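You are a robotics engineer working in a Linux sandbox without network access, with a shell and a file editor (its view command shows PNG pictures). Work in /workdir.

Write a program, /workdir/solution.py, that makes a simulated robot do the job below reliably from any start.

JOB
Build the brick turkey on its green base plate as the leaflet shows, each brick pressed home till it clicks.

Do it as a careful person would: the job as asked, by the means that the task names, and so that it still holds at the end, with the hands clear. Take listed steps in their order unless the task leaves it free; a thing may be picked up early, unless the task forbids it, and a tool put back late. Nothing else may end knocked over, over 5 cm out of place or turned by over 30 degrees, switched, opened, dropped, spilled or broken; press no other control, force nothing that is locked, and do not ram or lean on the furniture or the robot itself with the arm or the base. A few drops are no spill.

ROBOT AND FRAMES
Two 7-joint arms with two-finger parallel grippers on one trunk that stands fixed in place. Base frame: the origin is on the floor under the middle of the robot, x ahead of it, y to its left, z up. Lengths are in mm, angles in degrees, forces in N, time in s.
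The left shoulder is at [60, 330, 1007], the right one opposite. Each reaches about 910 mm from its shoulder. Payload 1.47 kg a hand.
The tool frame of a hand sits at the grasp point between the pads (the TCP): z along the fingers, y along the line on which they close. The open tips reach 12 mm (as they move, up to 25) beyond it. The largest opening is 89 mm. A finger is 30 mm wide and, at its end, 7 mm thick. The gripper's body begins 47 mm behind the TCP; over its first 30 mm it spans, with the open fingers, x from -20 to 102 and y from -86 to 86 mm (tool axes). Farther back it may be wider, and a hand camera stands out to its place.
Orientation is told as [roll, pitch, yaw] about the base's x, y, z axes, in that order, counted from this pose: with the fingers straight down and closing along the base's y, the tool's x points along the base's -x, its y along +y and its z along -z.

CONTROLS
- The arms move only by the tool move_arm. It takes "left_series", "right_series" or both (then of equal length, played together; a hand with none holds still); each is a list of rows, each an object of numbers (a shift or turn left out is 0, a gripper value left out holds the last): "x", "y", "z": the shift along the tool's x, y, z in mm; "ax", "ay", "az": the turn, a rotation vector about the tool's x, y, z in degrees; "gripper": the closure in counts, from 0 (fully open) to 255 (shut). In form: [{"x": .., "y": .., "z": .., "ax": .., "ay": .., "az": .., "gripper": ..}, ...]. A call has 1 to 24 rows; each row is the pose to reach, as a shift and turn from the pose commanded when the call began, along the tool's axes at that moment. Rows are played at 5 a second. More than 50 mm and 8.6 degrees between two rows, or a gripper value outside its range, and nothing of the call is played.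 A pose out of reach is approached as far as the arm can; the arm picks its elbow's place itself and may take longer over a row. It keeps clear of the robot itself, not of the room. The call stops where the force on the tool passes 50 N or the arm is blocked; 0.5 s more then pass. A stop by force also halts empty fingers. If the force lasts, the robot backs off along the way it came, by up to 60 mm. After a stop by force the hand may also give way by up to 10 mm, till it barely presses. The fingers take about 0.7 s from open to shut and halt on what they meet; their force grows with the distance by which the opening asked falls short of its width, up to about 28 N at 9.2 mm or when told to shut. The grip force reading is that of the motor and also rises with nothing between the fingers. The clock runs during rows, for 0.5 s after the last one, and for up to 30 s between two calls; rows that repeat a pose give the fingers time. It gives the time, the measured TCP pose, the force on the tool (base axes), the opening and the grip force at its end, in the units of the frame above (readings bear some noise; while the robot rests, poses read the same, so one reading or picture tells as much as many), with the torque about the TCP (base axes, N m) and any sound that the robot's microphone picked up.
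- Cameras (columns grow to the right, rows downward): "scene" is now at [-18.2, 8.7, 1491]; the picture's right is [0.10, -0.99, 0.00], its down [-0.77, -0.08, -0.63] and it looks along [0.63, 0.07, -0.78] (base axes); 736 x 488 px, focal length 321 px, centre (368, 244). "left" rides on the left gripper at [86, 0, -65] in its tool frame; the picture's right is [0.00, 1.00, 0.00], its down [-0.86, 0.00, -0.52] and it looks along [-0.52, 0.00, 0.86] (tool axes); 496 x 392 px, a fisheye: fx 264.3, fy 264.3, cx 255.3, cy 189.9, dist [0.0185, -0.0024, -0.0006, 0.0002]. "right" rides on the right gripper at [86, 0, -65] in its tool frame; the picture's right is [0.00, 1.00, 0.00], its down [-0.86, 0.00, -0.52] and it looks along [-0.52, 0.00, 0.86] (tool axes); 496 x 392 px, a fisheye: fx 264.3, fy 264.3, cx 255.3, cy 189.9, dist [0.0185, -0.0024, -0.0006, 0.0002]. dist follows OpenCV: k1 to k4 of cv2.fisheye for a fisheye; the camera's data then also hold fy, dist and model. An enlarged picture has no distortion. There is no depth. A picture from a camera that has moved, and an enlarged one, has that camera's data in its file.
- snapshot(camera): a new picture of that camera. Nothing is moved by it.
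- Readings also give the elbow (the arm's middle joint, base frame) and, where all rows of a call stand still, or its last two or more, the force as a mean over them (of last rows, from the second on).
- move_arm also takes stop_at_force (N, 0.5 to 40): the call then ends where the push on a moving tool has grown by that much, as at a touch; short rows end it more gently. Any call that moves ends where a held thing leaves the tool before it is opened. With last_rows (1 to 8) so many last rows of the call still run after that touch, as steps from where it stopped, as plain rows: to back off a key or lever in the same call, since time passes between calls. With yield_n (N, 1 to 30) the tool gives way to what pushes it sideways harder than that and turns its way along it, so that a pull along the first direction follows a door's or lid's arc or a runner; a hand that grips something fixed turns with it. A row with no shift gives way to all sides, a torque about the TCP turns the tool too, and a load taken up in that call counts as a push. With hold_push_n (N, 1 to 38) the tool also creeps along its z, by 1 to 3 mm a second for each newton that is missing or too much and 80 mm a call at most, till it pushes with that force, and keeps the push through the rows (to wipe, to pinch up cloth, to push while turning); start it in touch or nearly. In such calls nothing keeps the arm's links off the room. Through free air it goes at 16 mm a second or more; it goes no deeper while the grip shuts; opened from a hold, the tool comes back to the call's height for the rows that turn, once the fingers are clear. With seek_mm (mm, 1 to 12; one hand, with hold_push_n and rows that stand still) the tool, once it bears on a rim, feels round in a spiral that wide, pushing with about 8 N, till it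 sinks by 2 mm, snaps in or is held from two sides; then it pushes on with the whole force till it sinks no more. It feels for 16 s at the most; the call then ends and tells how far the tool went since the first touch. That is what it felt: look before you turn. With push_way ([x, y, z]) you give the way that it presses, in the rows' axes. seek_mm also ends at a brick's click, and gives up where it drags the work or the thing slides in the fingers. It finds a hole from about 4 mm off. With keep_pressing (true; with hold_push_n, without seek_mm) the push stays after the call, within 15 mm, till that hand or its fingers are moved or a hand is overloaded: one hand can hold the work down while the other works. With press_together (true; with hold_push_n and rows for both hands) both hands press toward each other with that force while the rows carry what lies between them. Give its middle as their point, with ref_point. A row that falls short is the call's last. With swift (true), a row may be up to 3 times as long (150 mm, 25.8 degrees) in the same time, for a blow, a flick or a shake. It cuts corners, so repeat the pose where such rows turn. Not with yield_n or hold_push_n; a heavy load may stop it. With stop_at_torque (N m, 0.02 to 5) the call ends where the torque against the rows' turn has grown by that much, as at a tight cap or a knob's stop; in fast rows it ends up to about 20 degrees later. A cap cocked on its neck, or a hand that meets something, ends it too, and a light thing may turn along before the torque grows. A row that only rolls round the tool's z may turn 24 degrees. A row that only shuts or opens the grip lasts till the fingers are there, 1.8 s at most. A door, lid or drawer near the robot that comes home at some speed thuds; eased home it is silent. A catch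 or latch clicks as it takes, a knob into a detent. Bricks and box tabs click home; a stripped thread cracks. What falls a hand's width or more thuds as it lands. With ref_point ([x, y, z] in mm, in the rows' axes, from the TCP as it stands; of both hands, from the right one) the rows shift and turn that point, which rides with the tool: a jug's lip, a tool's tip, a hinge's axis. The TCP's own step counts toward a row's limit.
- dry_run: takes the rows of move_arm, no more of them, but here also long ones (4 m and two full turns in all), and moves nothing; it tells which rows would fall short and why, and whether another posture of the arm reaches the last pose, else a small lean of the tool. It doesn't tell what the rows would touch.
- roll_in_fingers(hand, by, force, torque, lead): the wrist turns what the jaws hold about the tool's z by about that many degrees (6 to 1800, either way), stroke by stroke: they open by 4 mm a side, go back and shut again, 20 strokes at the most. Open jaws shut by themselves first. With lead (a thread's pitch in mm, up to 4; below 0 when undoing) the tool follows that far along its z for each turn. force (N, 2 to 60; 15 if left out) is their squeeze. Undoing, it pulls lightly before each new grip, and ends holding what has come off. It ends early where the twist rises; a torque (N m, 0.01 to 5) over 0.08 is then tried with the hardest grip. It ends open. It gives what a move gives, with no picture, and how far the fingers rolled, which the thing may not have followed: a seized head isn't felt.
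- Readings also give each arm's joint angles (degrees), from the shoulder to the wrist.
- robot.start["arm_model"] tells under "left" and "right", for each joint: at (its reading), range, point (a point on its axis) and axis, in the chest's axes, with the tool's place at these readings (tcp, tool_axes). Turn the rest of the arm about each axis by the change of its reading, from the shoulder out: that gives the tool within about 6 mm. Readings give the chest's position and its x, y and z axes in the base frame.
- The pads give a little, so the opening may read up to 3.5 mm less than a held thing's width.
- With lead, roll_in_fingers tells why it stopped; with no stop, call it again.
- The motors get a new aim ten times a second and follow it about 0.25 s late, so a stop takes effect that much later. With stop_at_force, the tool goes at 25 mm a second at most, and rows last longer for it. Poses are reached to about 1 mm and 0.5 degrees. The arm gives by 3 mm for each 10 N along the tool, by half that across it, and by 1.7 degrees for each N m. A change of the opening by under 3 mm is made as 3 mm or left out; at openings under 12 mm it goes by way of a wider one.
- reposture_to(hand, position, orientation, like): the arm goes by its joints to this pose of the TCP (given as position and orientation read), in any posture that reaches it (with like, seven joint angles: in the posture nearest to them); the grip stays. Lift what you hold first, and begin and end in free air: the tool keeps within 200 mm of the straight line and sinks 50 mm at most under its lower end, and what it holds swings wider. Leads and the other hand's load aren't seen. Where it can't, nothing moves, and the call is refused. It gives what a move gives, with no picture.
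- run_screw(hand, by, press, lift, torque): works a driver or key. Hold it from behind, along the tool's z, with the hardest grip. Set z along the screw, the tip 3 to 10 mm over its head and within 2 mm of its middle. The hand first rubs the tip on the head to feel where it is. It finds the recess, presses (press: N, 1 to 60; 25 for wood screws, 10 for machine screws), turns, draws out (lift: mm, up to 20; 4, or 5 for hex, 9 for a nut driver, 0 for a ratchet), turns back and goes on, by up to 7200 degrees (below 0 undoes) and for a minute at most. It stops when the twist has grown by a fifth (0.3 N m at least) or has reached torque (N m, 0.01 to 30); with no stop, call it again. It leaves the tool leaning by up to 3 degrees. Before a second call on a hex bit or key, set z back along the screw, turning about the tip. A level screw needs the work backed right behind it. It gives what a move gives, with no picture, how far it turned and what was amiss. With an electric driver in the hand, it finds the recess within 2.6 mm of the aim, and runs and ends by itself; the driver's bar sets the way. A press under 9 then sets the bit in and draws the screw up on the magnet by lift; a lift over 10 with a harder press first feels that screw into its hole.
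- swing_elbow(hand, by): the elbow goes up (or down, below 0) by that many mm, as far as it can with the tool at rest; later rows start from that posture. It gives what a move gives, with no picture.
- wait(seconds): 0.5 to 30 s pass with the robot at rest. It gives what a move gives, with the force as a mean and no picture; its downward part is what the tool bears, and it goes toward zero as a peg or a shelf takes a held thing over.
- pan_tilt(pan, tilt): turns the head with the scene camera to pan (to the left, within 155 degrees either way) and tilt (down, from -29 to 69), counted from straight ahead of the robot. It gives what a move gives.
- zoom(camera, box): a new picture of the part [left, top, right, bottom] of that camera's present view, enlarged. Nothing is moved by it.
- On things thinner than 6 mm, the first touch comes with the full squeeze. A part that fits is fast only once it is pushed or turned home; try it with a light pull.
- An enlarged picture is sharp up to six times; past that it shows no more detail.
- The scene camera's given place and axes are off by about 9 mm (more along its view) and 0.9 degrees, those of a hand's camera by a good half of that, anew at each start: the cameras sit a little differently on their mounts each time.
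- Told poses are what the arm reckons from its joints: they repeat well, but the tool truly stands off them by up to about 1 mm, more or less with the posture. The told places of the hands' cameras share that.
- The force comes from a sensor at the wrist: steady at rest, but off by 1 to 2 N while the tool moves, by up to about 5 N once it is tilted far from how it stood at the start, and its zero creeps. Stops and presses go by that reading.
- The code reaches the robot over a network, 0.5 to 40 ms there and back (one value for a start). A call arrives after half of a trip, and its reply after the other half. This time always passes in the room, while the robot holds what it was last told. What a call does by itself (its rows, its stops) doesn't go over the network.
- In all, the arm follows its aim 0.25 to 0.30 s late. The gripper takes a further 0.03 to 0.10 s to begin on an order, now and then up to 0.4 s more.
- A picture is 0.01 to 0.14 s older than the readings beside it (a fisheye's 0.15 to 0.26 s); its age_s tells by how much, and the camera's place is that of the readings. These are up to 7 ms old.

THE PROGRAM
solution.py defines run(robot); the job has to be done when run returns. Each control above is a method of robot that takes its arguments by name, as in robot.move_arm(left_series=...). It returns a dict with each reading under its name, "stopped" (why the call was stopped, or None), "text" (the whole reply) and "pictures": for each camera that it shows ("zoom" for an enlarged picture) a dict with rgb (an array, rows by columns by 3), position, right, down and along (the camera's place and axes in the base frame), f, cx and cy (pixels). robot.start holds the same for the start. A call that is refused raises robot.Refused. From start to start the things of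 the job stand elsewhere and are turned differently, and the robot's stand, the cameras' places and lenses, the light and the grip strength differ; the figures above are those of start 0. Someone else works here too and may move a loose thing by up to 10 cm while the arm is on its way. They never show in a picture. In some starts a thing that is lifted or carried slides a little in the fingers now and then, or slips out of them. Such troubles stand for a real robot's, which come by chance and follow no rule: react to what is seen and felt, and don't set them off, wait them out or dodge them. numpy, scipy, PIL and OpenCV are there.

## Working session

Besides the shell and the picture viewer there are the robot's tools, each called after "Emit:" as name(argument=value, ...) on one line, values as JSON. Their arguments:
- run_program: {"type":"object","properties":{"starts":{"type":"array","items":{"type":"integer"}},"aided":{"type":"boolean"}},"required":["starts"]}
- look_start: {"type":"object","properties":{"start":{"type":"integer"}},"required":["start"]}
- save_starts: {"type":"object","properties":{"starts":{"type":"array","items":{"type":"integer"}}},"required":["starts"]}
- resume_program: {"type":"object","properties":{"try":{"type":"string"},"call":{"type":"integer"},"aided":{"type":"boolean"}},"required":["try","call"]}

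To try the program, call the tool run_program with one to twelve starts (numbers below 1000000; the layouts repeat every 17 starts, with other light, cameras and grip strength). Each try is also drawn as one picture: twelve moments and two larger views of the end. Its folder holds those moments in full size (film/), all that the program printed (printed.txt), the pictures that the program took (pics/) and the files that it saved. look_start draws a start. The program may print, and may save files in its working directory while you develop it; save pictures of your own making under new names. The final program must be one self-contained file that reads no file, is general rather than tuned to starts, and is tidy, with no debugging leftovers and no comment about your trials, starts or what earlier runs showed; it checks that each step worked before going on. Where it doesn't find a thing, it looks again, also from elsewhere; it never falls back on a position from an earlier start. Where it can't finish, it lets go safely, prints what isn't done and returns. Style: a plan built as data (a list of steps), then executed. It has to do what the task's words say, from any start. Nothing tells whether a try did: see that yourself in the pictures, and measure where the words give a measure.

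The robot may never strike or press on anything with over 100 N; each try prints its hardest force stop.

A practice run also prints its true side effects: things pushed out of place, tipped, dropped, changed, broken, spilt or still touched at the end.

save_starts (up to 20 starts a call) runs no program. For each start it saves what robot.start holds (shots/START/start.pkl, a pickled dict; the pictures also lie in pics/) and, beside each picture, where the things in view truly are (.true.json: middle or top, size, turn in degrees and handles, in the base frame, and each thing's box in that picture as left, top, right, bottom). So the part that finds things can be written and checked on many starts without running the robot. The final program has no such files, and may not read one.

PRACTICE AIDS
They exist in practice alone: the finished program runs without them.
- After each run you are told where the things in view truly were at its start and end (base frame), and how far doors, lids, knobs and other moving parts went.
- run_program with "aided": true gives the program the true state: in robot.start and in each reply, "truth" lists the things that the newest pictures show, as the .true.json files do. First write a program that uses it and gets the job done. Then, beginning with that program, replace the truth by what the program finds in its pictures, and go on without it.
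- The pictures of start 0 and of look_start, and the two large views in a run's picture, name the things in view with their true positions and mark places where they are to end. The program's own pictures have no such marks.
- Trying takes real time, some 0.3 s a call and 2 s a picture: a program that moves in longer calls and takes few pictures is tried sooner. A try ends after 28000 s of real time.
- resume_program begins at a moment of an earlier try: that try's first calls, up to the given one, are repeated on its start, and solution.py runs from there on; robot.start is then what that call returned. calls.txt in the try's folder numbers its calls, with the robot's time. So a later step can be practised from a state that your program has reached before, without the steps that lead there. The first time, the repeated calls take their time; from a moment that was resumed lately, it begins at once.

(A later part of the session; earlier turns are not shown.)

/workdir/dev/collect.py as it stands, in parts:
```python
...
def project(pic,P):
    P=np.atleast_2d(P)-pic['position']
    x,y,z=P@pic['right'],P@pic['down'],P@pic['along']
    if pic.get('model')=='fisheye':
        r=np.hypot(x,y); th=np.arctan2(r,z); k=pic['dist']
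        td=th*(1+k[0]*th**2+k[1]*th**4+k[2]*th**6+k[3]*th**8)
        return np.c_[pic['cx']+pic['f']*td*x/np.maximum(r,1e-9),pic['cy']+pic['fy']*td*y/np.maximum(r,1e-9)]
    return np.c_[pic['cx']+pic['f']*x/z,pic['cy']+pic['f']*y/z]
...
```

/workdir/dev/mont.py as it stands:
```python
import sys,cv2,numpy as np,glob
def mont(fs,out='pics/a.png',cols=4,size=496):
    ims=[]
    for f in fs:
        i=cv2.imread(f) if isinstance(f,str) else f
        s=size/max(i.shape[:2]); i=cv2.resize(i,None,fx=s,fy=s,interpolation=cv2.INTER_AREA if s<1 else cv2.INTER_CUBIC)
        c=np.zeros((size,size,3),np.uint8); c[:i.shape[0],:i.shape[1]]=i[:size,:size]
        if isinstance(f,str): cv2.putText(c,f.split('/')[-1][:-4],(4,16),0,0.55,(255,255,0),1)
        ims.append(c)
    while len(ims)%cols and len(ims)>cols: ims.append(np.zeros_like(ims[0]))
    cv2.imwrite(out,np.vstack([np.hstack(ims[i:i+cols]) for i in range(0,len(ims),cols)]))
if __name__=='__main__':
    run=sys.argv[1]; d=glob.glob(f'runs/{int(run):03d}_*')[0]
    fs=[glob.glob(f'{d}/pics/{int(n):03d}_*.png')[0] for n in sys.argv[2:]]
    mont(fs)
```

View /workdir/pics/a.png

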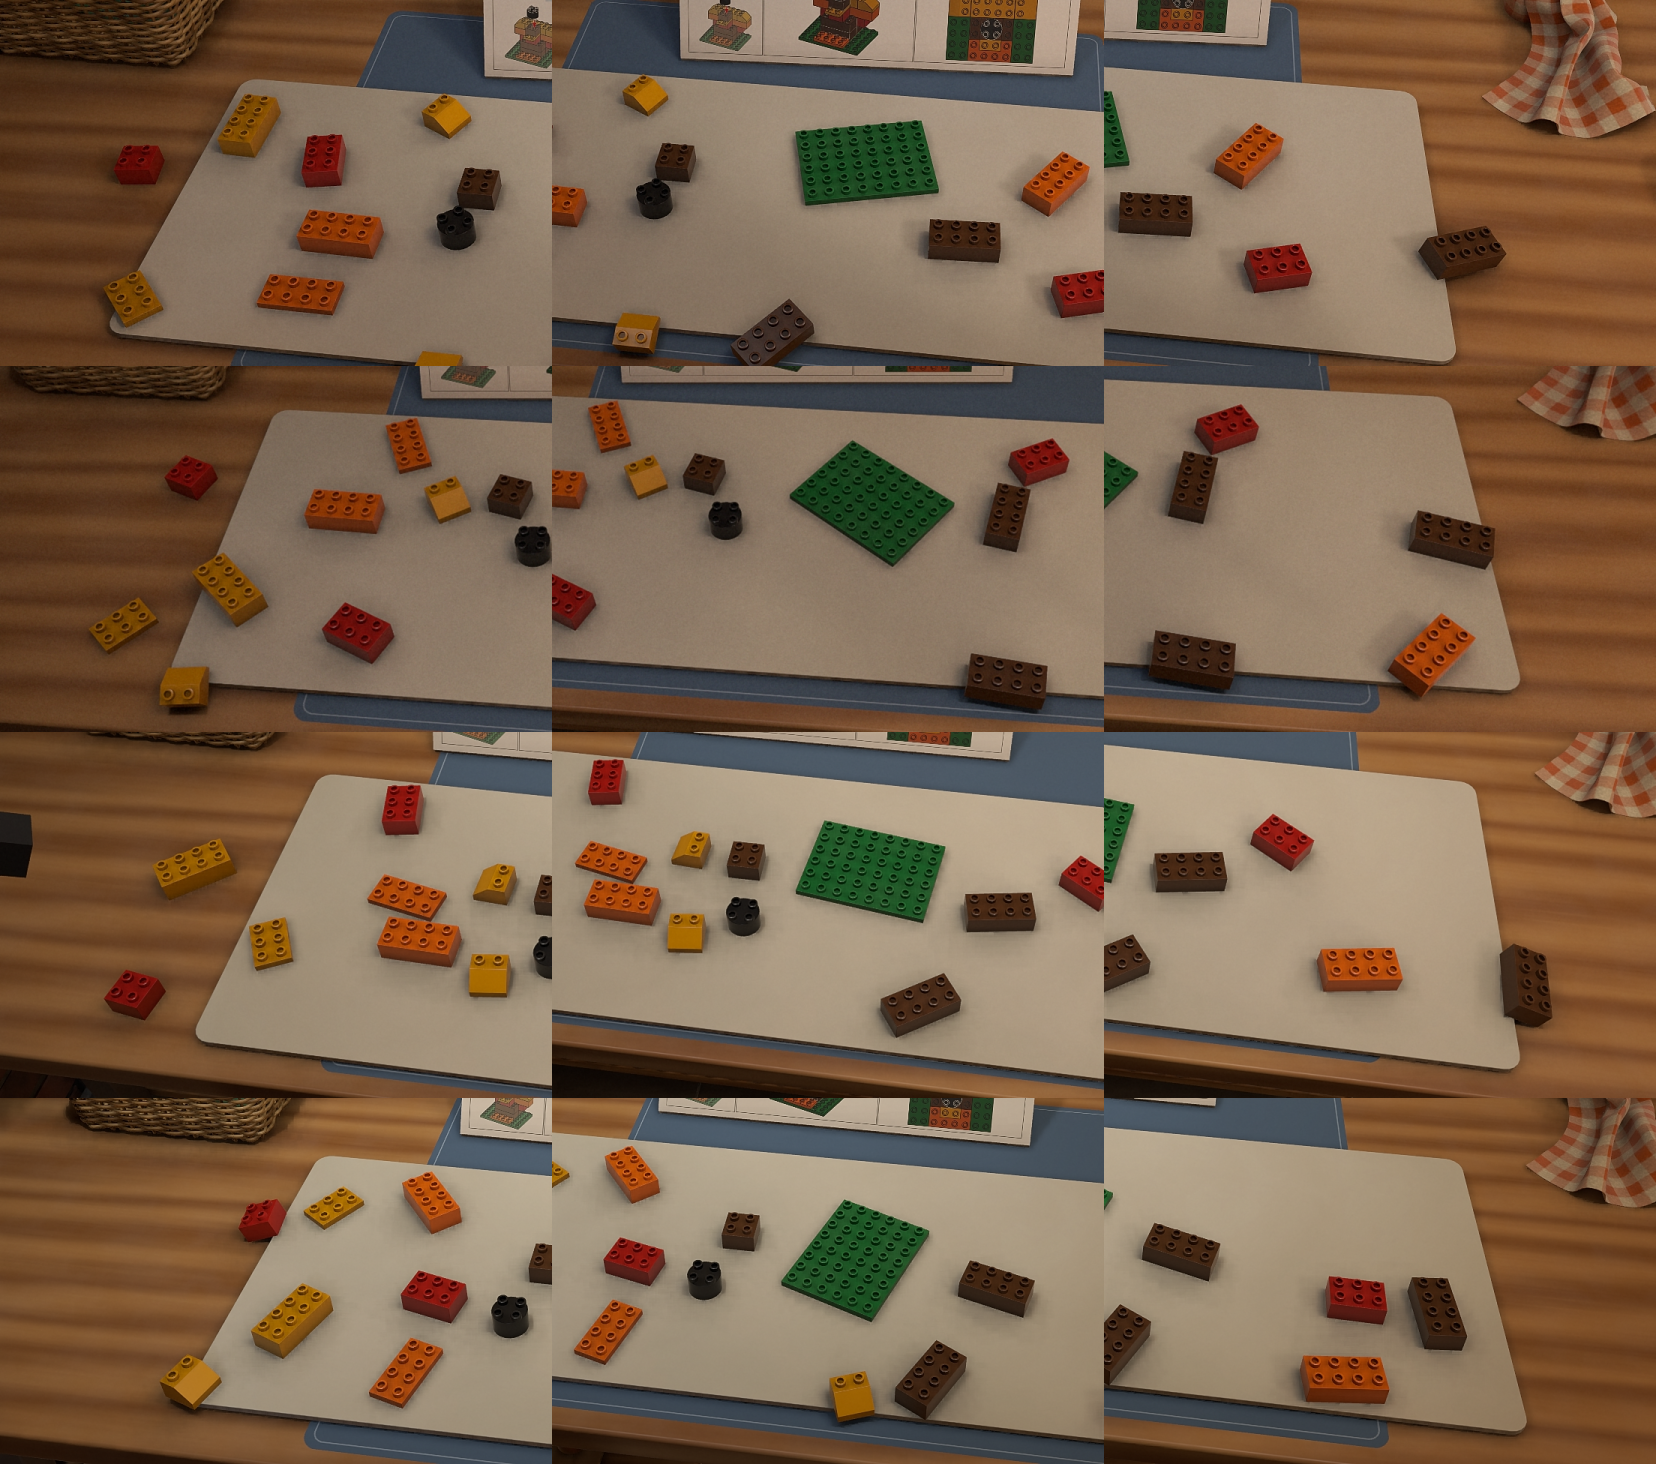

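```bash
mkdir -p /workdir/src; cd /workdir
cat > src/10_geometry.py <<'EOF'
# ---------------------------------------------------------------- poses

def pose(position=(0, 0, 0), yaw=0.0, tilt=(0, 0, 0)):
    """A 4 x 4 pose: turned by yaw about z, then by the rotation vector tilt (degrees)."""
    matrix = np.eye(4)
    turn = Rotation.from_rotvec(tilt, degrees=True) * Rotation.from_euler("z", yaw, degrees=True)
    matrix[:3, :3] = turn.as_matrix()
    matrix[:3, 3] = position
    return matrix


def apply(frame, points):
    return np.asarray(points) @ frame[:3, :3].T + frame[:3, 3]


def nudged(frame, change):
    """The frame shifted by change[:3] and turned about its origin by change[3:], in outer axes."""
    result = pose(tilt=change[3:]) @ frame
    result[:3, 3] = frame[:3, 3] + change[:3]
    return result


def raised(frame, height):
    return pose((0, 0, height)) @ frame


def difference(frame, reference):
    """The change that nudges reference into frame."""
    turn = Rotation.from_matrix(frame[:3, :3] @ reference[:3, :3].T).as_rotvec(degrees=True)
    return np.r_[frame[:3, 3] - reference[:3, 3], turn]


def yaw_of(frame):
    return np.degrees(np.arctan2(frame[1, 0], frame[0, 0]))


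def tilt_of(frame):
    return np.degrees(np.arccos(np.clip(frame[2, 2], -1, 1)))


def wrapped(angle):
    return (angle + 180) % 360 - 180


def heading(angle):
    return np.array([np.cos(np.radians(angle)), np.sin(np.radians(angle))])


# ---------------------------------------------------------------- shapes

class Solid:
    """A convex body."""

    def __init__(self, corners):
        self.corners = np.array(corners, float)
        self.planes = np.unique(ConvexHull(self.corners).equations.round(6), axis=0)

    @classmethod
    def box(cls, xs, ys, zs):
        return cls(list(product(xs, ys, zs)))

    def distance(self, points):
        """About how far the points lie outside; negative inside."""
        return (points @ self.planes[:, :3].T + self.planes[:, 3]).max(axis=1)

    def hides(self, points, eye):
        """Whether the sight lines from the points to the eye pass through the body."""
        start = points @ self.planes[:, :3].T + self.planes[:, 3] + 0.15
        rate = (eye - points) @ self.planes[:, :3].T
        crossing = -start / np.where(abs(rate) < 1e-9, 1e-9, rate)
        enter = np.where(rate < 0, crossing, 0).max(axis=1).clip(0)
        leave = np.where(rate >= 0, crossing, 1).min(axis=1)
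        return enter < leave


class Kind:
    """A kind of brick. Its origin is the middle of its underside, x runs along its length,
    and a slope falls toward +x."""

    def __init__(self, name, colour, length, width, height, form="box"):
        self.name, self.colour, self.height, self.form = name, colour, height, form
        self.half = np.array([length, width]) * PITCH / 2 - PLAY
        self.radius = self.half[0] if form == "round" else float(np.hypot(*self.half))
        self.period = 360 if form == "slope" else 90 if length == width else 180
        cells = [(np.arange(n) - (n - 1) / 2) * PITCH for n in (length, width)]
        self.studs = np.array([c for c in product(*cells) if form != "slope" or c[0] < 0])
        x, y = self.half
        if form == "round":
            outline = [(*(x * heading(a)), 0) for a in range(0, 360, 10)]
            depth = (0, 0, height)
        else:
            roof = [(x, SLOPE_LIP), (0, height)] if form == "slope" else [(x, height)]
            outline = [(a, -y, b) for a, b in [(-x, height), (-x, 0), (x, 0)] + roof]
            depth = (0, 2 * y, 0)
        outline, depth = np.array(outline, float), np.array(depth, float)
        self.body = Solid(np.r_[outline, outline + depth])
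        edges = self._body_edges(outline, depth)
        self.on_stud = np.arange(len(edges) + len(rims := self._stud_rims())) >= len(edges)
        self.points, self.tangents, *self.faces = np.array(edges + rims).transpose(1, 0, 2)

    @staticmethod
    def _body_edges(outline, depth):
        """Points along the edges of a prism, each with its direction and its two faces' normals."""
        axis = depth / norm(depth)
        sides = np.roll(outline, -1, axis=0) - outline
        normals = np.cross(sides, axis) / norm(sides, axis=1)[:, None]
        normals *= np.sign(normals[0] @ (outline[0] - outline.mean(axis=0)))
        edges = []
        for i, (corner, side, normal) in enumerate(zip(outline, sides, normals)):
            for start, line, other in ((corner, side, -axis), (corner + depth, side, axis),
                                       (corner, depth, normals[i - 1])):
                count = max(1, round(norm(line) / 2))
                edges += [(start + line * (k + 0.5) / count, line / norm(line), normal, other)
                          for k in range(count)]
        return edges

    def _stud_rims(self):
        rims = []
        for centre, (radius, facing, count) in product(self.studs, ((STUD_R, 1, 12), (HOLE_R, -1, 8))):
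            for angle in np.arange(count) * 360 / count:
                out = np.r_[heading(angle), 0]
                rims.append((np.r_[centre, self.height + STUD_H] + radius * out,
                             np.cross(UP, out), UP, facing * out))
        return rims

    def facing(self, eye):
        """Which edge points show as an edge from this eye: creases that face it, and outlines."""
        a, b = (((eye - self.points) * normal).sum(axis=1) > 0 for normal in self.faces)
        crease = (self.faces[0] * self.faces[1]).sum(axis=1) < 0.9
        return np.where(crease, a | b, a ^ b)

    def hides(self, points, eye):
        hidden = self.body.hides(points, eye)
        for level in (self.height + STUD_H, self.height + STUD_H / 2):
            share = (level - points[:, 2]) / (eye[2] - points[:, 2])
            through = points[:, :2] + share[:, None] * (eye[:2] - points[:, :2])
            near = cdist(through, self.studs).min(axis=1) < STUD_R + 0.3
            hidden |= near & (share > 1e-3) & (share < 1)
        return hidden
EOF
cat > src/00_head.py <<'EOF'
"""Builds the brick turkey of the leaflet on its green base plate.

Lengths are in mm, angles in degrees, forces in N, and poses are 4 x 4 matrices in the base frame.
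"""
from dataclasses import dataclass, field
from itertools import product

import cv2
import numpy as np
from numpy.linalg import inv, norm
from scipy.optimize import least_squares
from scipy.spatial import ConvexHull
from scipy.spatial.distance import cdist
from scipy.spatial.transform import Rotation

PITCH, PLAY = 16.0, 0.1
BRICK_H, PLATE_H, SLOPE_LIP = 19.2, 6.4, 4.0
STUD_H, STUD_R, HOLE_R = 4.2, 4.7, 3.0
UP = np.array([0.0, 0.0, 1.0])


EOF
cat > src/20_kinds.py <<'EOF'


BASE = Kind("green base plate", "green", 8, 6, PLATE_H)
ORANGE_PLATE = Kind("orange 2x4 plate", "orange", 4, 2, PLATE_H)
ORANGE_4 = Kind("orange 2x4 brick", "orange", 4, 2, BRICK_H)
BROWN_4 = Kind("brown 2x4 brick", "brown", 4, 2, BRICK_H)
BROWN_2 = Kind("brown 2x2 brick", "brown", 2, 2, BRICK_H)
RED_3 = Kind("red 2x3 brick", "red", 3, 2, BRICK_H)
RED_2 = Kind("red 2x2 brick", "red", 2, 2, BRICK_H)
YELLOW_4 = Kind("yellow 2x4 brick", "yellow", 4, 2, BRICK_H)
YELLOW_SLOPE = Kind("yellow sloped brick", "yellow", 2, 2, BRICK_H, "slope")
YELLOW_PLATE = Kind("yellow 2x3 plate", "yellow", 3, 2, PLATE_H)
BLACK_ROUND = Kind("black round brick", "black", 2, 2, BRICK_H, "round")
EOF
cat > src/30_view.py <<'EOF'


# ---------------------------------------------------------------- pictures

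class View:
    """A picture with its camera. The camera's frame has x to the right, y down and z ahead."""

    def __init__(self, picture, correction=np.eye(4)):
        self.told = np.eye(4)
        axes = np.c_[picture["right"], picture["down"], picture["along"]]
        self.told[:3, :3] = Rotation.from_matrix(axes).as_matrix()
        self.told[:3, 3] = picture["position"]
        self.frame = self.told @ correction
        self.focal = picture["f"]
        self.centre = np.array([picture["cx"], picture["cy"]]) - 0.5
        self.rgb = picture["rgb"].astype(np.float32)
        self.size = np.array(self.rgb.shape[1::-1])
        smooth = cv2.GaussianBlur(self.rgb, (0, 0), 0.7)
        self.slopes = [cv2.Sobel(smooth, cv2.CV_32F, *d, scale=1 / 8) for d in ((1, 0), (0, 1))]
        self.level = cv2.GaussianBlur(norm(self.rgb, axis=2), (0, 0), 4) + 25

    @property
    def eye(self):
        return self.frame[:3, 3]

    def project(self, points, frame=None):
        local = apply(inv(self.frame if frame is None else frame), points)
        return self.centre + self.focal * local[..., :2] / np.maximum(local[..., 2:], 1)

    def contains(self, pixels, margin=3):
        return ((pixels > margin) & (pixels < self.size - 1 - margin)).all(axis=-1)

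    def scale(self, point):
        """Pixels to the mm at this point."""
        return self.focal / max(1, (point - self.eye) @ self.frame[:3, 2])

    def edges_across(self, pixels, normals, reach):
        """The edges that lines through the pixels cross: their offsets and their strengths (0..1)."""
        steps = np.arange(-np.ceil(reach) - 1, np.ceil(reach) + 2)
        line = (pixels[:, None] + steps[:, None] * normals[:, None]).astype(np.float32)
        dx, dy = (cv2.remap(slope, line, None, cv2.INTER_LINEAR) for slope in self.slopes)
        nx, ny = normals.T[:, :, None, None]
        across, along = norm(dx * nx + dy * ny, axis=2), norm(dx * ny - dy * nx, axis=2)
        before, here, after = across[:, :-2], across[:, 1:-1], across[:, 2:]
        peak = (here > before) & (here >= after)
        offsets = steps[1:-1] + peak * 0.5 * (after - before) / np.maximum(2 * here - before - after, 1e-6)
        level = cv2.remap(self.level, pixels[:, None].astype(np.float32), None, cv2.INTER_LINEAR,
                          borderMode=cv2.BORDER_REPLICATE)
        contrast = (peak * (here - 1.5 * along[:, 1:-1]).clip(0) / level) ** 2
        return offsets, contrast / (contrast + EDGE_CONTRAST ** 2)


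EDGE_CONTRAST = 0.025


class Outline:
    """The edges that a view should show of a rigid group of parts, each a (kind, pose in the group)."""

    def __init__(self, view, parts, frame, blinds=()):
        """blinds are (shape, pose in the base frame) of other things that may be in the way."""
        self.view = view
        columns = []
        for index, (kind, place) in enumerate(parts):
            shown = kind.facing(apply(inv(frame @ place), view.eye))
            columns.append((apply(place, kind.points[shown]), kind.tangents[shown] @ place[:3, :3].T,
                            kind.on_stud[shown], np.full(shown.sum(), index)))
        columns = [np.concatenate(column) for column in zip(*columns)]
        points = apply(frame, columns[0])
        hidden = np.zeros(len(points), bool)
        for shape, place in [(kind, frame @ place) for kind, place in parts] + list(blinds):
            back = inv(place)
            hidden |= shape.hides(apply(back, points), apply(back, view.eye))
        inside = view.contains(view.project(points))
        self.in_view = inside[~hidden].mean() if not hidden.all() else 0.0
        self.points, self.tangents, self.on_stud, self.part = (c[inside & ~hidden] for c in columns)

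    def match(self, frame, blur, which=slice(None)):
        """For each point: its pixel and normal, the offset of the picture's edge, and a weight."""
        points = self.points[which]
        pixels = self.view.project(apply(frame, points))
        ahead = self.view.project(apply(frame, points + 0.1 * self.tangents[which])) - pixels
        normals = ahead[:, ::-1] * [1, -1] / np.maximum(norm(ahead, axis=1), 1e-9)[:, None]
        offsets, strengths = self.view.edges_across(pixels, normals, 2.5 * blur)
        chances = strengths * np.exp(-0.5 * (offsets / blur) ** 2)
        total = chances.sum(axis=1)
        return pixels, normals, (chances * offsets).sum(axis=1) / (total + 1e-9), total / (total + 0.25)

    def fit(self, frame, prior, spread, blurs):
        """Draws the pose onto the picture's edges, from coarse to fine (blurs, in mm), while it
        is held to the prior with the given spread in each of its six coordinates."""
        scale = self.view.scale(frame[:3, 3])
        stiffness = np.diag(1 / np.square(spread))
        for blur in blurs:
            which = ~self.on_stud if blur > 1.3 else np.ones(len(self.points), bool)
            if which.sum() < 8:
                continue
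            blur = max(blur * scale, 0.7)
            for _ in range(3):
                pixels, normals, offsets, weights = self.match(frame, blur, which)
                moved = (self.view.project(apply(nudged(frame, 0.01 * d), self.points[which]))
                         for d in np.eye(6))
                rates = np.array([((m - pixels) * normals).sum(axis=1) / 0.01 for m in moved]).T
                weighted = rates.T * weights / blur ** 2
                pull = weighted @ offsets + stiffness @ difference(prior, frame)
                frame = nudged(frame, np.linalg.solve(weighted @ rates + stiffness, pull))
        return frame

    def support(self, frame, which=slice(None)):
        """The share of the edges that the picture bears out."""
        if len(self.points[which]) < 8:
            return 0.0
        blur = max(0.3 * self.view.scale(frame[:3, 3]), 0.7)
        return float(self.match(frame, blur, which)[3].mean() / 0.8)
EOF
cat > dev/lib.py <<'EOF'
import glob,pickle,sys,os
exec(''.join(open(f).read() for f in sorted(glob.glob('/workdir/src/*.py'))))
sys.path.insert(0,'/workdir/dev')
from mont import mont
NAMES={'green base plate':BASE,'orange two-by-four building plate':ORANGE_PLATE,'orange two-by-four brick':ORANGE_4,'brown two-by-four brick':BROWN_4,'brown two-by-two brick':BROWN_2,'red two-by-three brick':RED_3,'red two-by-two brick':RED_2,'yellow two-by-four brick':YELLOW_4,'yellow two-by-two sloped brick':YELLOW_SLOPE,'yellow two-by-three building plate':YELLOW_PLATE,'black round brick':BLACK_ROUND}
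I4=np.eye(4)
def true_pose(t):
    k=NAMES[t['name']]; return k,pose(np.array(t['centre'])-[0,0,(k.height+STUD_H)/2] if t['tilt'] else [*t['centre'][:2],t['foot_top_z'][0]],t['yaw'])
def draw(view,items,z=2,img=None):
    im=cv2.resize(view.rgb[:,:,::-1].clip(0,255).astype(np.uint8),None,fx=z,fy=z,interpolation=cv2.INTER_CUBIC) if img is None else img
    for o,f in items:
        for p in view.project(apply(f,o.points)):
            cv2.circle(im,tuple(np.round(((p+.5)*z-.5)*16).astype(int)),12,(255,255,0),-1,cv2.LINE_AA,4)
    return im
def load(s): return pickle.load(open(glob.glob(f'/workdir/runs/01[12]_start{s}/log.pkl')[0],'rb'))
EOF
cat > dev/t_cal.py <<'EOF'
from lib import *
import time
def shift_search(v,kind,f,r=14):
    o=Outline(v,[(kind,I4)],f); best=None
    for dx,dy in product(np.arange(-r,r+1,2.),repeat=2):
        g=nudged(f,np.array([dx,dy,0,0,0,0])); s=o.match(g,1.0*v.scale(f[:3,3]),~o.on_stud)[3].mean()
        if best is None or s>best[0]: best=(s,g)
    return best[1]
FREE=[30,30,30,10,10,10]
def calibrate(views,fits,z=748):
    obs=[]
    for v,(o,f) in zip(views,fits):
        px,n,off,w=o.match(f,0.3*v.scale(f[:3,3])); obs.append((v,o.points,px+n*off[:,None],n,np.sqrt(w)))
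    f0=pose([*np.mean([f[:2,3] for o,f in fits],0),z],yaw_of(fits[0][1]))
    def res(x):
        C=nudged(I4,x[:6]); F=nudged(f0,np.r_[x[6:8],0,0,0,x[8]])
        return np.concatenate([((v.project(apply(F,P),v.told@C)-t)*n).sum(1)*w for v,P,t,n,w in obs])
    r=least_squares(res,np.zeros(9)); x=r.x
    return nudged(I4,x[:6]),nudged(f0,np.r_[x[6:8],0,0,0,x[8]]),x,np.sqrt(np.mean(r.fun**2))
if __name__=='__main__':
  ims=[];CAL={}
  for s in map(int,sys.argv[1:]):
    L=load(s); T=[t for t in L[0]['truth'] if 'green' in t['name']][0]
    for h in ('left','right'):
        views=[View(l['pic']) for l in L if l['cam']==h and l['tag']=='calib']; fits=[]
        for v in views:
            k,f=true_pose(T); f=shift_search(v,k,f); t0=time.time()
            for bl in ([3,2,1.4],[1,.6,.4,.3]):
                o=Outline(v,[(k,I4)],f); f=o.fit(f,f,FREE,bl)
            fits.append((o,f)); ims.append(draw(v,[(o,f)]))
        C,F,x,rms=calibrate(views,fits); CAL[s,h]=C
        print(s,h,np.round(x[:6],2),'rms px',round(rms,2),'plate',np.round(F[:2,3],1),round(yaw_of(F),1),T['centre'],T['yaw'])
        for v,(o,f) in zip(views,fits):
            g=v.told@C@inv(v.told)@f
            print('     ',np.round(difference(g,F),2),round(o.support(f,~o.on_stud),2),round(o.support(f,o.on_stud),2))
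  pickle.dump(CAL,open('/workdir/dev/cal.pkl','wb'))
  mont(ims[:2],cols=2,size=992,out='/workdir/pics/a.png')
EOF
cd dev; time python3 t_cal.py 1 9 14 15
```

```text
1 left [-4.3720e+01  1.4749e+02  7.9020e+01  7.0000e-02  7.6020e+01 -1.2704e+02] rms px 0.63 plate [695.3  97. ] -107.4 [721.0, 75.0, 753.0] 104.0
      [ 0.12  0.14  0.03  0.14 -0.24 -0.49] 0.95 0.89
      [ 0.03 -0.22 -0.34  0.32  0.82  0.09] 0.78 0.81
      [-0.26 -0.38  0.96 -0.49 -0.5   0.32] 0.85 0.79
1 right [-59.49  21.6   12.22   0.09  20.63 -34.53] rms px 0.52 plate [674.8 111.6] 144.1 [721.0, 75.0, 753.0] 104.0
      [ 0.25  0.18 -0.29  0.26 -0.01  0.46] 0.87 0.81
      [-0.03  0.04  0.32 -0.42 -0.23 -0.27] 0.91 0.79
      [-0.15  0.09 -0.17 -0.    0.23  0.07] 0.72 0.79
9 left [-7.72  2.98 -5.06  0.16  2.35 -3.85] rms px 0.51 plate [601.4   3.2] -121.8 [601.0, 4.0, 753.0] -126.0
      [ 0.   -0.08 -0.23  0.38  0.12 -0.08] 0.82 0.81
      [-0.03  0.12  0.14 -0.12 -0.13  0.27] 0.85 0.79
      [ 0.18 -0.09 -0.2  -0.11 -0.12 -0.11] 0.86 0.71
9 right [-7.56 -2.88 -7.35 -0.32  0.23 -0.41] rms px 0.48 plate [601.5   3.2] -125.3 [601.0, 4.0, 753.0] -126.0
      [-0.11 -0.19  0.07 -0.02 -0.21  0.02] 0.91 0.87
      [ 0.3   0.03  0.05 -0.19 -0.35  0.04] 0.88 0.82
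      [-0.16  0.23 -0.15  0.05 -0.17  0.03] 0.78 0.82
14 left [-84.97  86.31  50.12   0.26  50.14 -82.51] rms px 0.51 plate [587.   81.5] -1.2 [585.0, 81.0, 753.0] -98.0
      [-0.2   0.07 -0.53 -0.22  0.11 -0.23] 0.97 0.83
      [ 0.04  0.38  0.56  0.29 -0.24  0.13] 0.83 0.83
      [-0.02 -0.04  0.29 -0.35  0.04  0.18] 0.84 0.78
14 right [-61.13  32.54  17.77   0.28  27.67 -44.92] rms px 1.58 plate [587.1  80.4] -45.7 [585.0, 81.0, 753.0] -98.0
      [ 0.3  -0.82  1.26  0.33  0.27  0.02] 0.79 0.86
      [ 0.12  1.08 -0.29  0.32 -0.84  0.3 ] 0.82 0.8
      [-0.83 -0.47 -0.22 -0.16 -0.23  0.17] 0.97 0.83
15 left [  3.49  -2.15 -12.47   0.31  -2.06   3.55] rms px 0.32 plate [729.   86.5] -24.1 [729.0, 89.0, 753.0] -20.0
      [ 0.16  0.11 -0.4  -0.02 -0.22 -0.01] 0.97 0.86
      [ 0.05  0.02  0.13  0.16 -0.13 -0.03] 0.87 0.82
      [-0.02  0.1   0.22  0.02  0.1  -0.06] 0.94 0.83
15 right [-7.42  9.01  2.59  2.48  5.   -8.5 ] rms px 1.27 plate [718.7 104.5] -10.3 [729.0, 89.0, 753.0] -20.0
      [ 2.68  0.45 -3.69 -2.48 -2.3  -0.44] 0.62 0.19
      [-1.16 -0.14  4.73 -1.29 -7.32  0.17] 0.68 0.1
      [ 1.14 -0.19 -0.17  0.84  2.25  1.01] 0.55 0.19
real	0m5.622s
user	0m7.003s
sys	0m0.248s
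```

```bash
cd /workdir/dev; sed -i 's|for v,P,t,n,w in obs\])$|for v,P,t,n,w in obs]+[x[:6]/np.array([5,5,5,.5,.5,.5])*5])|' t_cal.py; sed -i 's/^I4=np.eye(4)/I4=np.eye(4); np.set_printoptions(suppress=True,linewidth=160)/' lib.py; sed -i 's/r=14/r=20/' t_cal.py; python3 t_cal.py 1 9 14 15 | grep -v '^   '
cat > t_dim.py <<'EOF'
from lib import *
from t_cal import shift_search,FREE
CAL=pickle.load(open('cal.pkl','rb'))
ims=[];rows=[]
for s in (1,9,14):
    L=load(s)
    for l in L:
        if not isinstance(l['tag'],dict): continue
        t=l['tag']; v=View(l['pic'],CAL[s,l['cam']]); k,f0=true_pose(t)
        best=None
        for a in ((0,90,180,270) if k.form=='slope' else (0,)):
            f=shift_search(v,k,f0@pose(yaw=a),4)
            for bl in ([3,2,1.4],[1,.6,.4,.3]):
                o=Outline(v,[(k,I4)],f); f=o.fit(f,f,FREE,bl)
            sc=o.support(f)
            if best is None or sc>best[0]: best=(sc,o,f,a)
        sc,o,f,a=best
        print(s,l['cam'][0],k.name.ljust(20),a,t['tilt'],np.round(difference(f,f0@pose(yaw=a)),1),round(o.support(f,~o.on_stud),2),round(o.support(f,o.on_stud),2))
        if s==9: ims.append(draw(v,[(o,f)])[200:800,200:800])
mont(ims,cols=5,size=400,out='/workdir/pics/a.png')
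EOF
python3 t_dim.py
```

```text
1 left [ -3.35  -1.19 -10.21   0.22  -0.38  -0.49] rms px 1.89 plate [720.6  72.7] 104.9 [721.0, 75.0, 753.0] 104.0
1 right [-4.91  1.22 -0.16  0.27 -0.32 -0.27] rms px 0.64 plate [721.2  75. ] 104.0 [721.0, 75.0, 753.0] 104.0
9 left [-1.8   2.57 -5.22  0.11  0.28 -0.32] rms px 0.57 plate [601.3   3.2] -125.9 [601.0, 4.0, 753.0] -126.0
9 right [-6.59 -2.75 -7.39 -0.27 -0.09  0.04] rms px 0.51 plate [601.5   3.2] -125.9 [601.0, 4.0, 753.0] -126.0
14 left [-3.33  0.26 -1.3  -0.19  0.31 -0.02] rms px 1.03 plate [585.9  80.3] -97.6 [585.0, 81.0, 753.0] -98.0
14 right [ 1.72  5.07  2.74 -0.47  0.61 -0.8 ] rms px 1.99 plate [586.9  79.6] -97.3 [585.0, 81.0, 753.0] -98.0
15 left [ -3.12  -2.41 -12.46   0.26   0.01   0.1 ] rms px 0.4 plate [729.6  87.9] -20.1 [729.0, 89.0, 753.0] -20.0
15 right [ 5.92  7.47  2.39  2.09  0.1  -0.06] rms px 1.33 plate [729.3  90.9] -20.1 [729.0, 89.0, 753.0] -20.0
1 l brown 2x4 brick      0 12 [  0.2  -0.8  -1.    0.7 -11.9   1. ] 0.92 0.87
1 l yellow sloped brick  0 20 [  1.8  -0.9   1.    2.2 -20.1   0.7] 0.74 0.84
1 l brown 2x2 brick      0 0 [ 2.9 -2.7 -1.7  0.4  0.1  1.1] 0.89 0.81
1 l black round brick    0 0 [-1.1 -0.2 -1.2  1.   0.2  0.6] 0.83 0.82
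1 l yellow sloped brick  0 0 [ 3.7 -3.1  0.2 -2.3  1.6  1.4] 0.85 0.87
1 l orange 2x4 brick     0 0 [ 0.6 -3.3 -0.7 -0.6  0.3  1.2] 0.94 0.86
1 l orange 2x4 plate     0 0 [-0.5 -4.1 -1.2 -1.2  0.5  0.6] 0.95 0.87
1 l red 2x3 brick        0 0 [-1.7 -1.1 -0.8  1.7  0.8 -0.4] 0.92 0.87
1 l yellow 2x4 brick     0 0 [-2.2  0.  -0.   1.5  0.   0.7] 0.96 0.85
1 l yellow 2x3 plate     0 0 [-2.4 -3.3  0.   0.2  0.9  0.8] 0.96 0.91
1 l red 2x2 brick        0 0 [ 4.5 -2.1 -1.1  0.3  0.5  0.7] 0.91 0.89
1 r brown 2x4 brick      0 0 [-1.6 -4.4 -2.5  0.1 -0.3 -0.7] 0.86 0.87
1 r orange 2x4 brick     0 0 [ 0.6 -0.2 -2.   0.7 -0.3  0.6] 0.96 0.87
1 r red 2x3 brick        0 0 [-4.1 -1.4 -2.2  0.2  0.3 -0.4] 0.94 0.86
1 r brown 2x4 brick      0 9 [-4.1  3.1 -5.5 14.1 10.9  0.5] 0.72 0.62
9 l black round brick    0 0 [ 0.9 -0.9 -1.   0.1  0.   0.3] 0.79 0.77
9 l brown 2x2 brick      0 0 [ 1.6 -1.4 -1.   0.6 -0.9  0.3] 0.94 0.74
9 l yellow sloped brick  0 0 [-1.5 -3.1 -0.2 -2.   2.3  0.2] 0.78 0.8
9 l red 2x3 brick        0 0 [ 0.1 -1.8 -0.9 -0.6 -0.   0.4] 0.93 0.82
9 l orange 2x4 plate     0 0 [-0.2 -1.2 -1.  -0.3  0.1  0.3] 0.94 0.87
9 l orange 2x4 brick     0 0 [-0.7 -1.5 -2.  -0.7 -0.5  0.7] 0.93 0.87
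9 l yellow 2x4 brick     0 0 [-0.6 -1.7 -1.1 -0.5  0.2  0.4] 0.95 0.87
9 l yellow sloped brick  90 25 [ 1.9 -1.3  7.7 -0.9  8.9 -0.7] 0.62 0.17
9 l red 2x2 brick        0 0 [ 1.4 -3.2 -1.9 -0.1  0.1  0.5] 0.9 0.77
9 l yellow 2x3 plate     0 0 [ 0.2 -2.2 -1.2 -0.4 -0.9  0.7] 0.94 0.87
9 r brown 2x4 brick      0 0 [ 1.4 -0.6 -1.   0.6 -0.2  0.9] 0.93 0.89
9 r brown 2x4 brick      0 0 [ 0.6  1.1 -0.4  0.4 -0.1  0.8] 0.95 0.84
9 r red 2x3 brick        0 0 [ 0.1  0.9 -1.3  0.6 -0.4 -0.1] 0.96 0.89
9 r orange 2x4 brick     0 0 [-0.2 -0.7 -0.   0.4 -0.3  1.1] 0.96 0.89
9 r brown 2x4 brick      0 0 [ 2.1 -0.7 -1.   0.2 -0.5  0. ] 0.97 0.91
14 l brown 2x4 brick      0 0 [ 0.8  1.8 -0.3  0.1  0.1  0.9] 0.95 0.88
14 l black round brick    0 0 [-0.4  0.6 -1.2 -0.4  0.1  0.7] 0.9 0.8
14 l brown 2x2 brick      0 0 [ 2.2  1.7 -0.5  0.3  0.2  0.1] 0.99 0.85
14 l yellow sloped brick  0 0 [-0.3 -0.1  0.3 -0.4  2.9  1.4] 0.86 0.69
14 l yellow sloped brick  0 0 [ 2.1  0.3 -0.8  0.4 -1.   1.1] 0.8 0.91
14 l orange 2x4 brick     0 0 [ 0.8 -1.  -0.7 -0.4 -0.3  0.7] 0.94 0.92
14 l orange 2x4 plate     0 0 [ 1.5 -1.5 -1.2 -0.7  0.   1.1] 0.94 0.93
14 l red 2x3 brick        0 0 [ 0.3  0.5 -0.2  0.2 -0.   0.6] 0.95 0.82
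14 l yellow 2x3 plate     0 0 [ 0.7  0.4 -0.5 -0.   0.4  0.7] 0.94 0.86
14 l red 2x2 brick        0 0 [ 0.1  0.8 -1.2  0.2 -0.1  0.7] 0.97 0.82
14 l yellow 2x4 brick     0 0 [ 1.   3.6  0.2  0.5 -0.2  0.5] 0.96 0.92
14 r brown 2x4 brick      0 0 [-2.  -0.3 -0.9  0.5  0.2  1.6] 0.91 0.89
14 r red 2x3 brick        0 0 [-0.1 -1.1 -1.4  0.4 -0.3  0.8] 0.98 0.83
14 r orange 2x4 brick     0 0 [ 0.5 -1.1 -1.2  0.5 -0.2  1.1] 0.95 0.93
14 r brown 2x4 brick      0 17 [ 5.5  0.5  2.9  7.4 -4.   2.9] 0.61 0.38
```

View /workdir/pics/a.png

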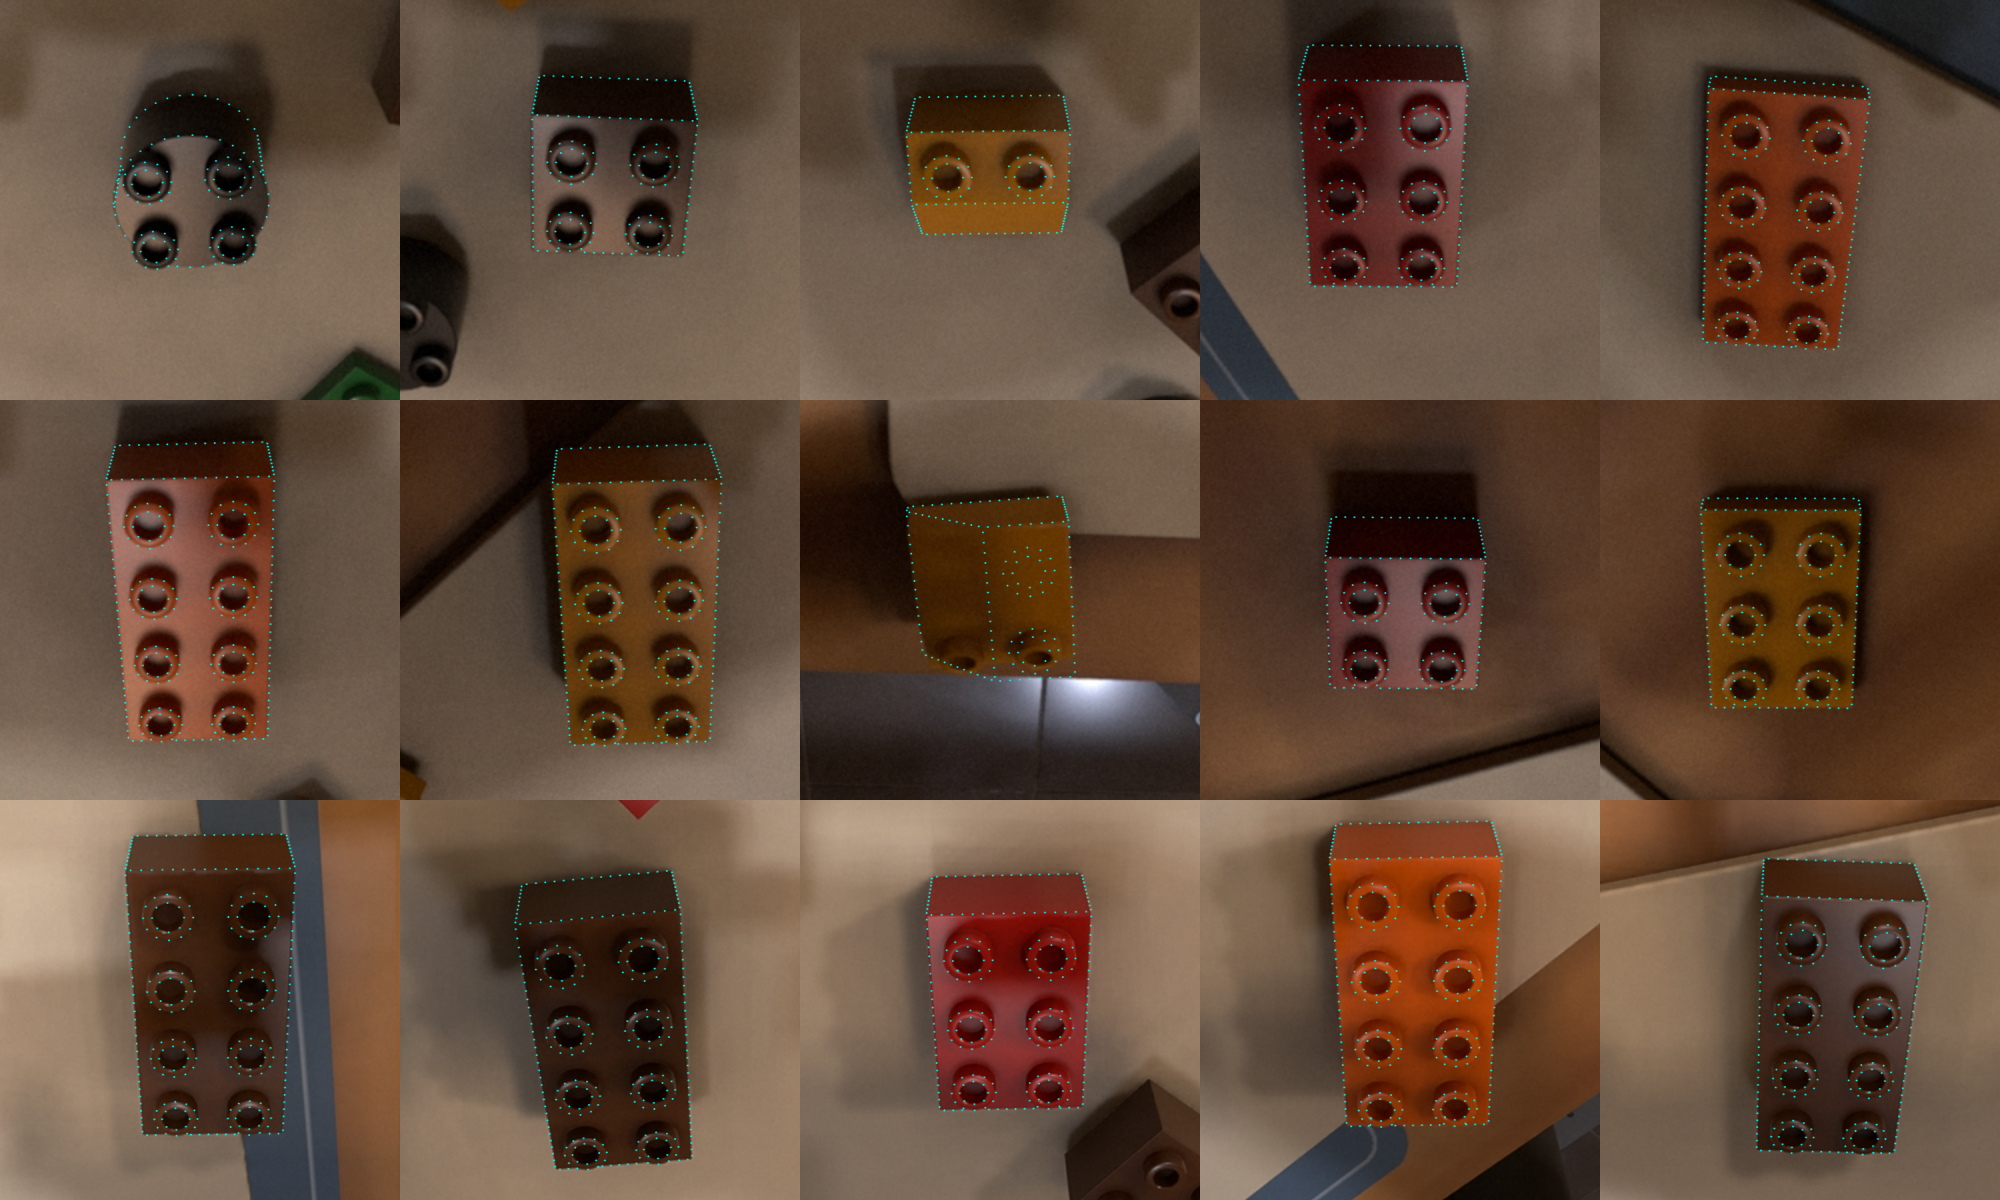

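```bash
cd /workdir
cd dev; cat > t_col.py <<'EOF'
from lib import *
from t_cal import shift_search,FREE
COL=dict(green=(0,200,0),orange=(0,128,255),brown=(30,70,140),red=(0,0,255),yellow=(0,255,255),black=(255,0,255),bg=(255,200,120))
plots=[np.zeros((500,500,3),np.uint8) for _ in range(4)]
def put(px,white,c,k):
    x=np.log(px+4)-np.log(white+4); a=x[:,0]-x[:,1]; b=x[:,1]-x[:,2]; l=x[:,0]
    for im,(u,v) in ((plots[k],(150+a*110,400-b*110)),(plots[k+1],(150+(a+b)*100,150-l*110))):
        u=u.astype(int).clip(0,499);v=v.astype(int).clip(0,499); im[v,u]=c
rng=np.random.default_rng(0)
for s in (1,9,14,15):
    L=load(s); truth=L[0]['truth']; W={}
    for l in L:
        if l['tag'] in('survey','calib') and (l['cam'] not in W or l['tag']=='survey' and abs(l['aim'][1]-100)<100):
            px=l['pic']['rgb'].reshape(-1,3).astype(float); m=px.min(1); W[l['cam']]=np.median(px[m>np.percentile(m,60)],0)
    print(s,W)
    for l in L[1:]:
        v=View(l['pic']); sm=cv2.GaussianBlur(v.rgb,(0,0),1.0); k0=0 if l['cam']=='scene' else 2
        m=v.rgb.min(2); w=W[l['cam']]
        bg=np.ones(v.size[::-1],np.uint8); todo=[]
        base=[t for t in truth if 'green' in t['name']][0]
        if l['cam']=='scene':
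            if l is L[1]:
                v2=View(L[2]['pic']); k,f=true_pose(base); g=shift_search(v2,k,f,30); off=g[:3,3]-f[:3,3]; print(off)
        for t in truth:
            k,f=true_pose(t)
            if l['cam']=='scene': f[:3,3]+=off
            cv2.fillConvexPoly(bg,cv2.convexHull(v.project(apply(f,k.body.corners*[1.3,1.5,1.5])).clip(-3000,3000).astype(np.int32)),0)
            if not v.contains(v.project(apply(f,k.body.corners))).all() or t['tilt']: continue
            f=shift_search(v,k,f,10)
            for bl in ([3,2,1.4],[1,.6,.4,.3]):
                o=Outline(v,[(k,I4)],f); f=o.fit(f,f,[30,30,10,2,2,10],bl)
            if o.support(f)<.6: continue
            mk=np.zeros_like(bg); cv2.fillConvexPoly(mk,cv2.convexHull(v.project(apply(f,k.body.corners)).astype(np.int32)),1)
            px=sm[cv2.erode(mk,np.ones((5,5)))>0]; todo.append((px[rng.integers(0,len(px),250)],k.colour))
        px=sm[cv2.erode(bg,np.ones((9,9)))>0]; put(px[rng.integers(0,len(px),2500 if k0==0 else 400)],w,COL['bg'],k0)
        for px,c in todo: put(px,w,COL[c],k0)
for im in plots:
    for i in range(-1,4):
        cv2.line(im,(150+110*i,0),(150+110*i,499),(60,60,60)); cv2.line(im,(0,400-110*i),(499,400-110*i),(60,60,60))
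cv2.imwrite('/workdir/pics/a.png',np.hstack(plots))
EOF
python3 t_col.py
```

```text
1 {'scene': array([158., 139., 119.]), 'left': array([160., 144., 121.]), 'right': array([166., 148., 130.])}
[-16.  -2.   0.]
9 {'scene': array([146., 125., 105.]), 'left': array([148., 127., 107.]), 'right': array([167., 144., 121.])}
[14. -8.  0.]
14 {'scene': array([174., 156., 133.]), 'left': array([162., 144., 117.]), 'right': array([184., 164., 134.])}
[12. -4.  0.]
15 {'scene': array([170., 155., 131.]), 'left': array([153., 140., 116.]), 'right': array([194., 178., 151.])}
[-14.   6.   0.]
```

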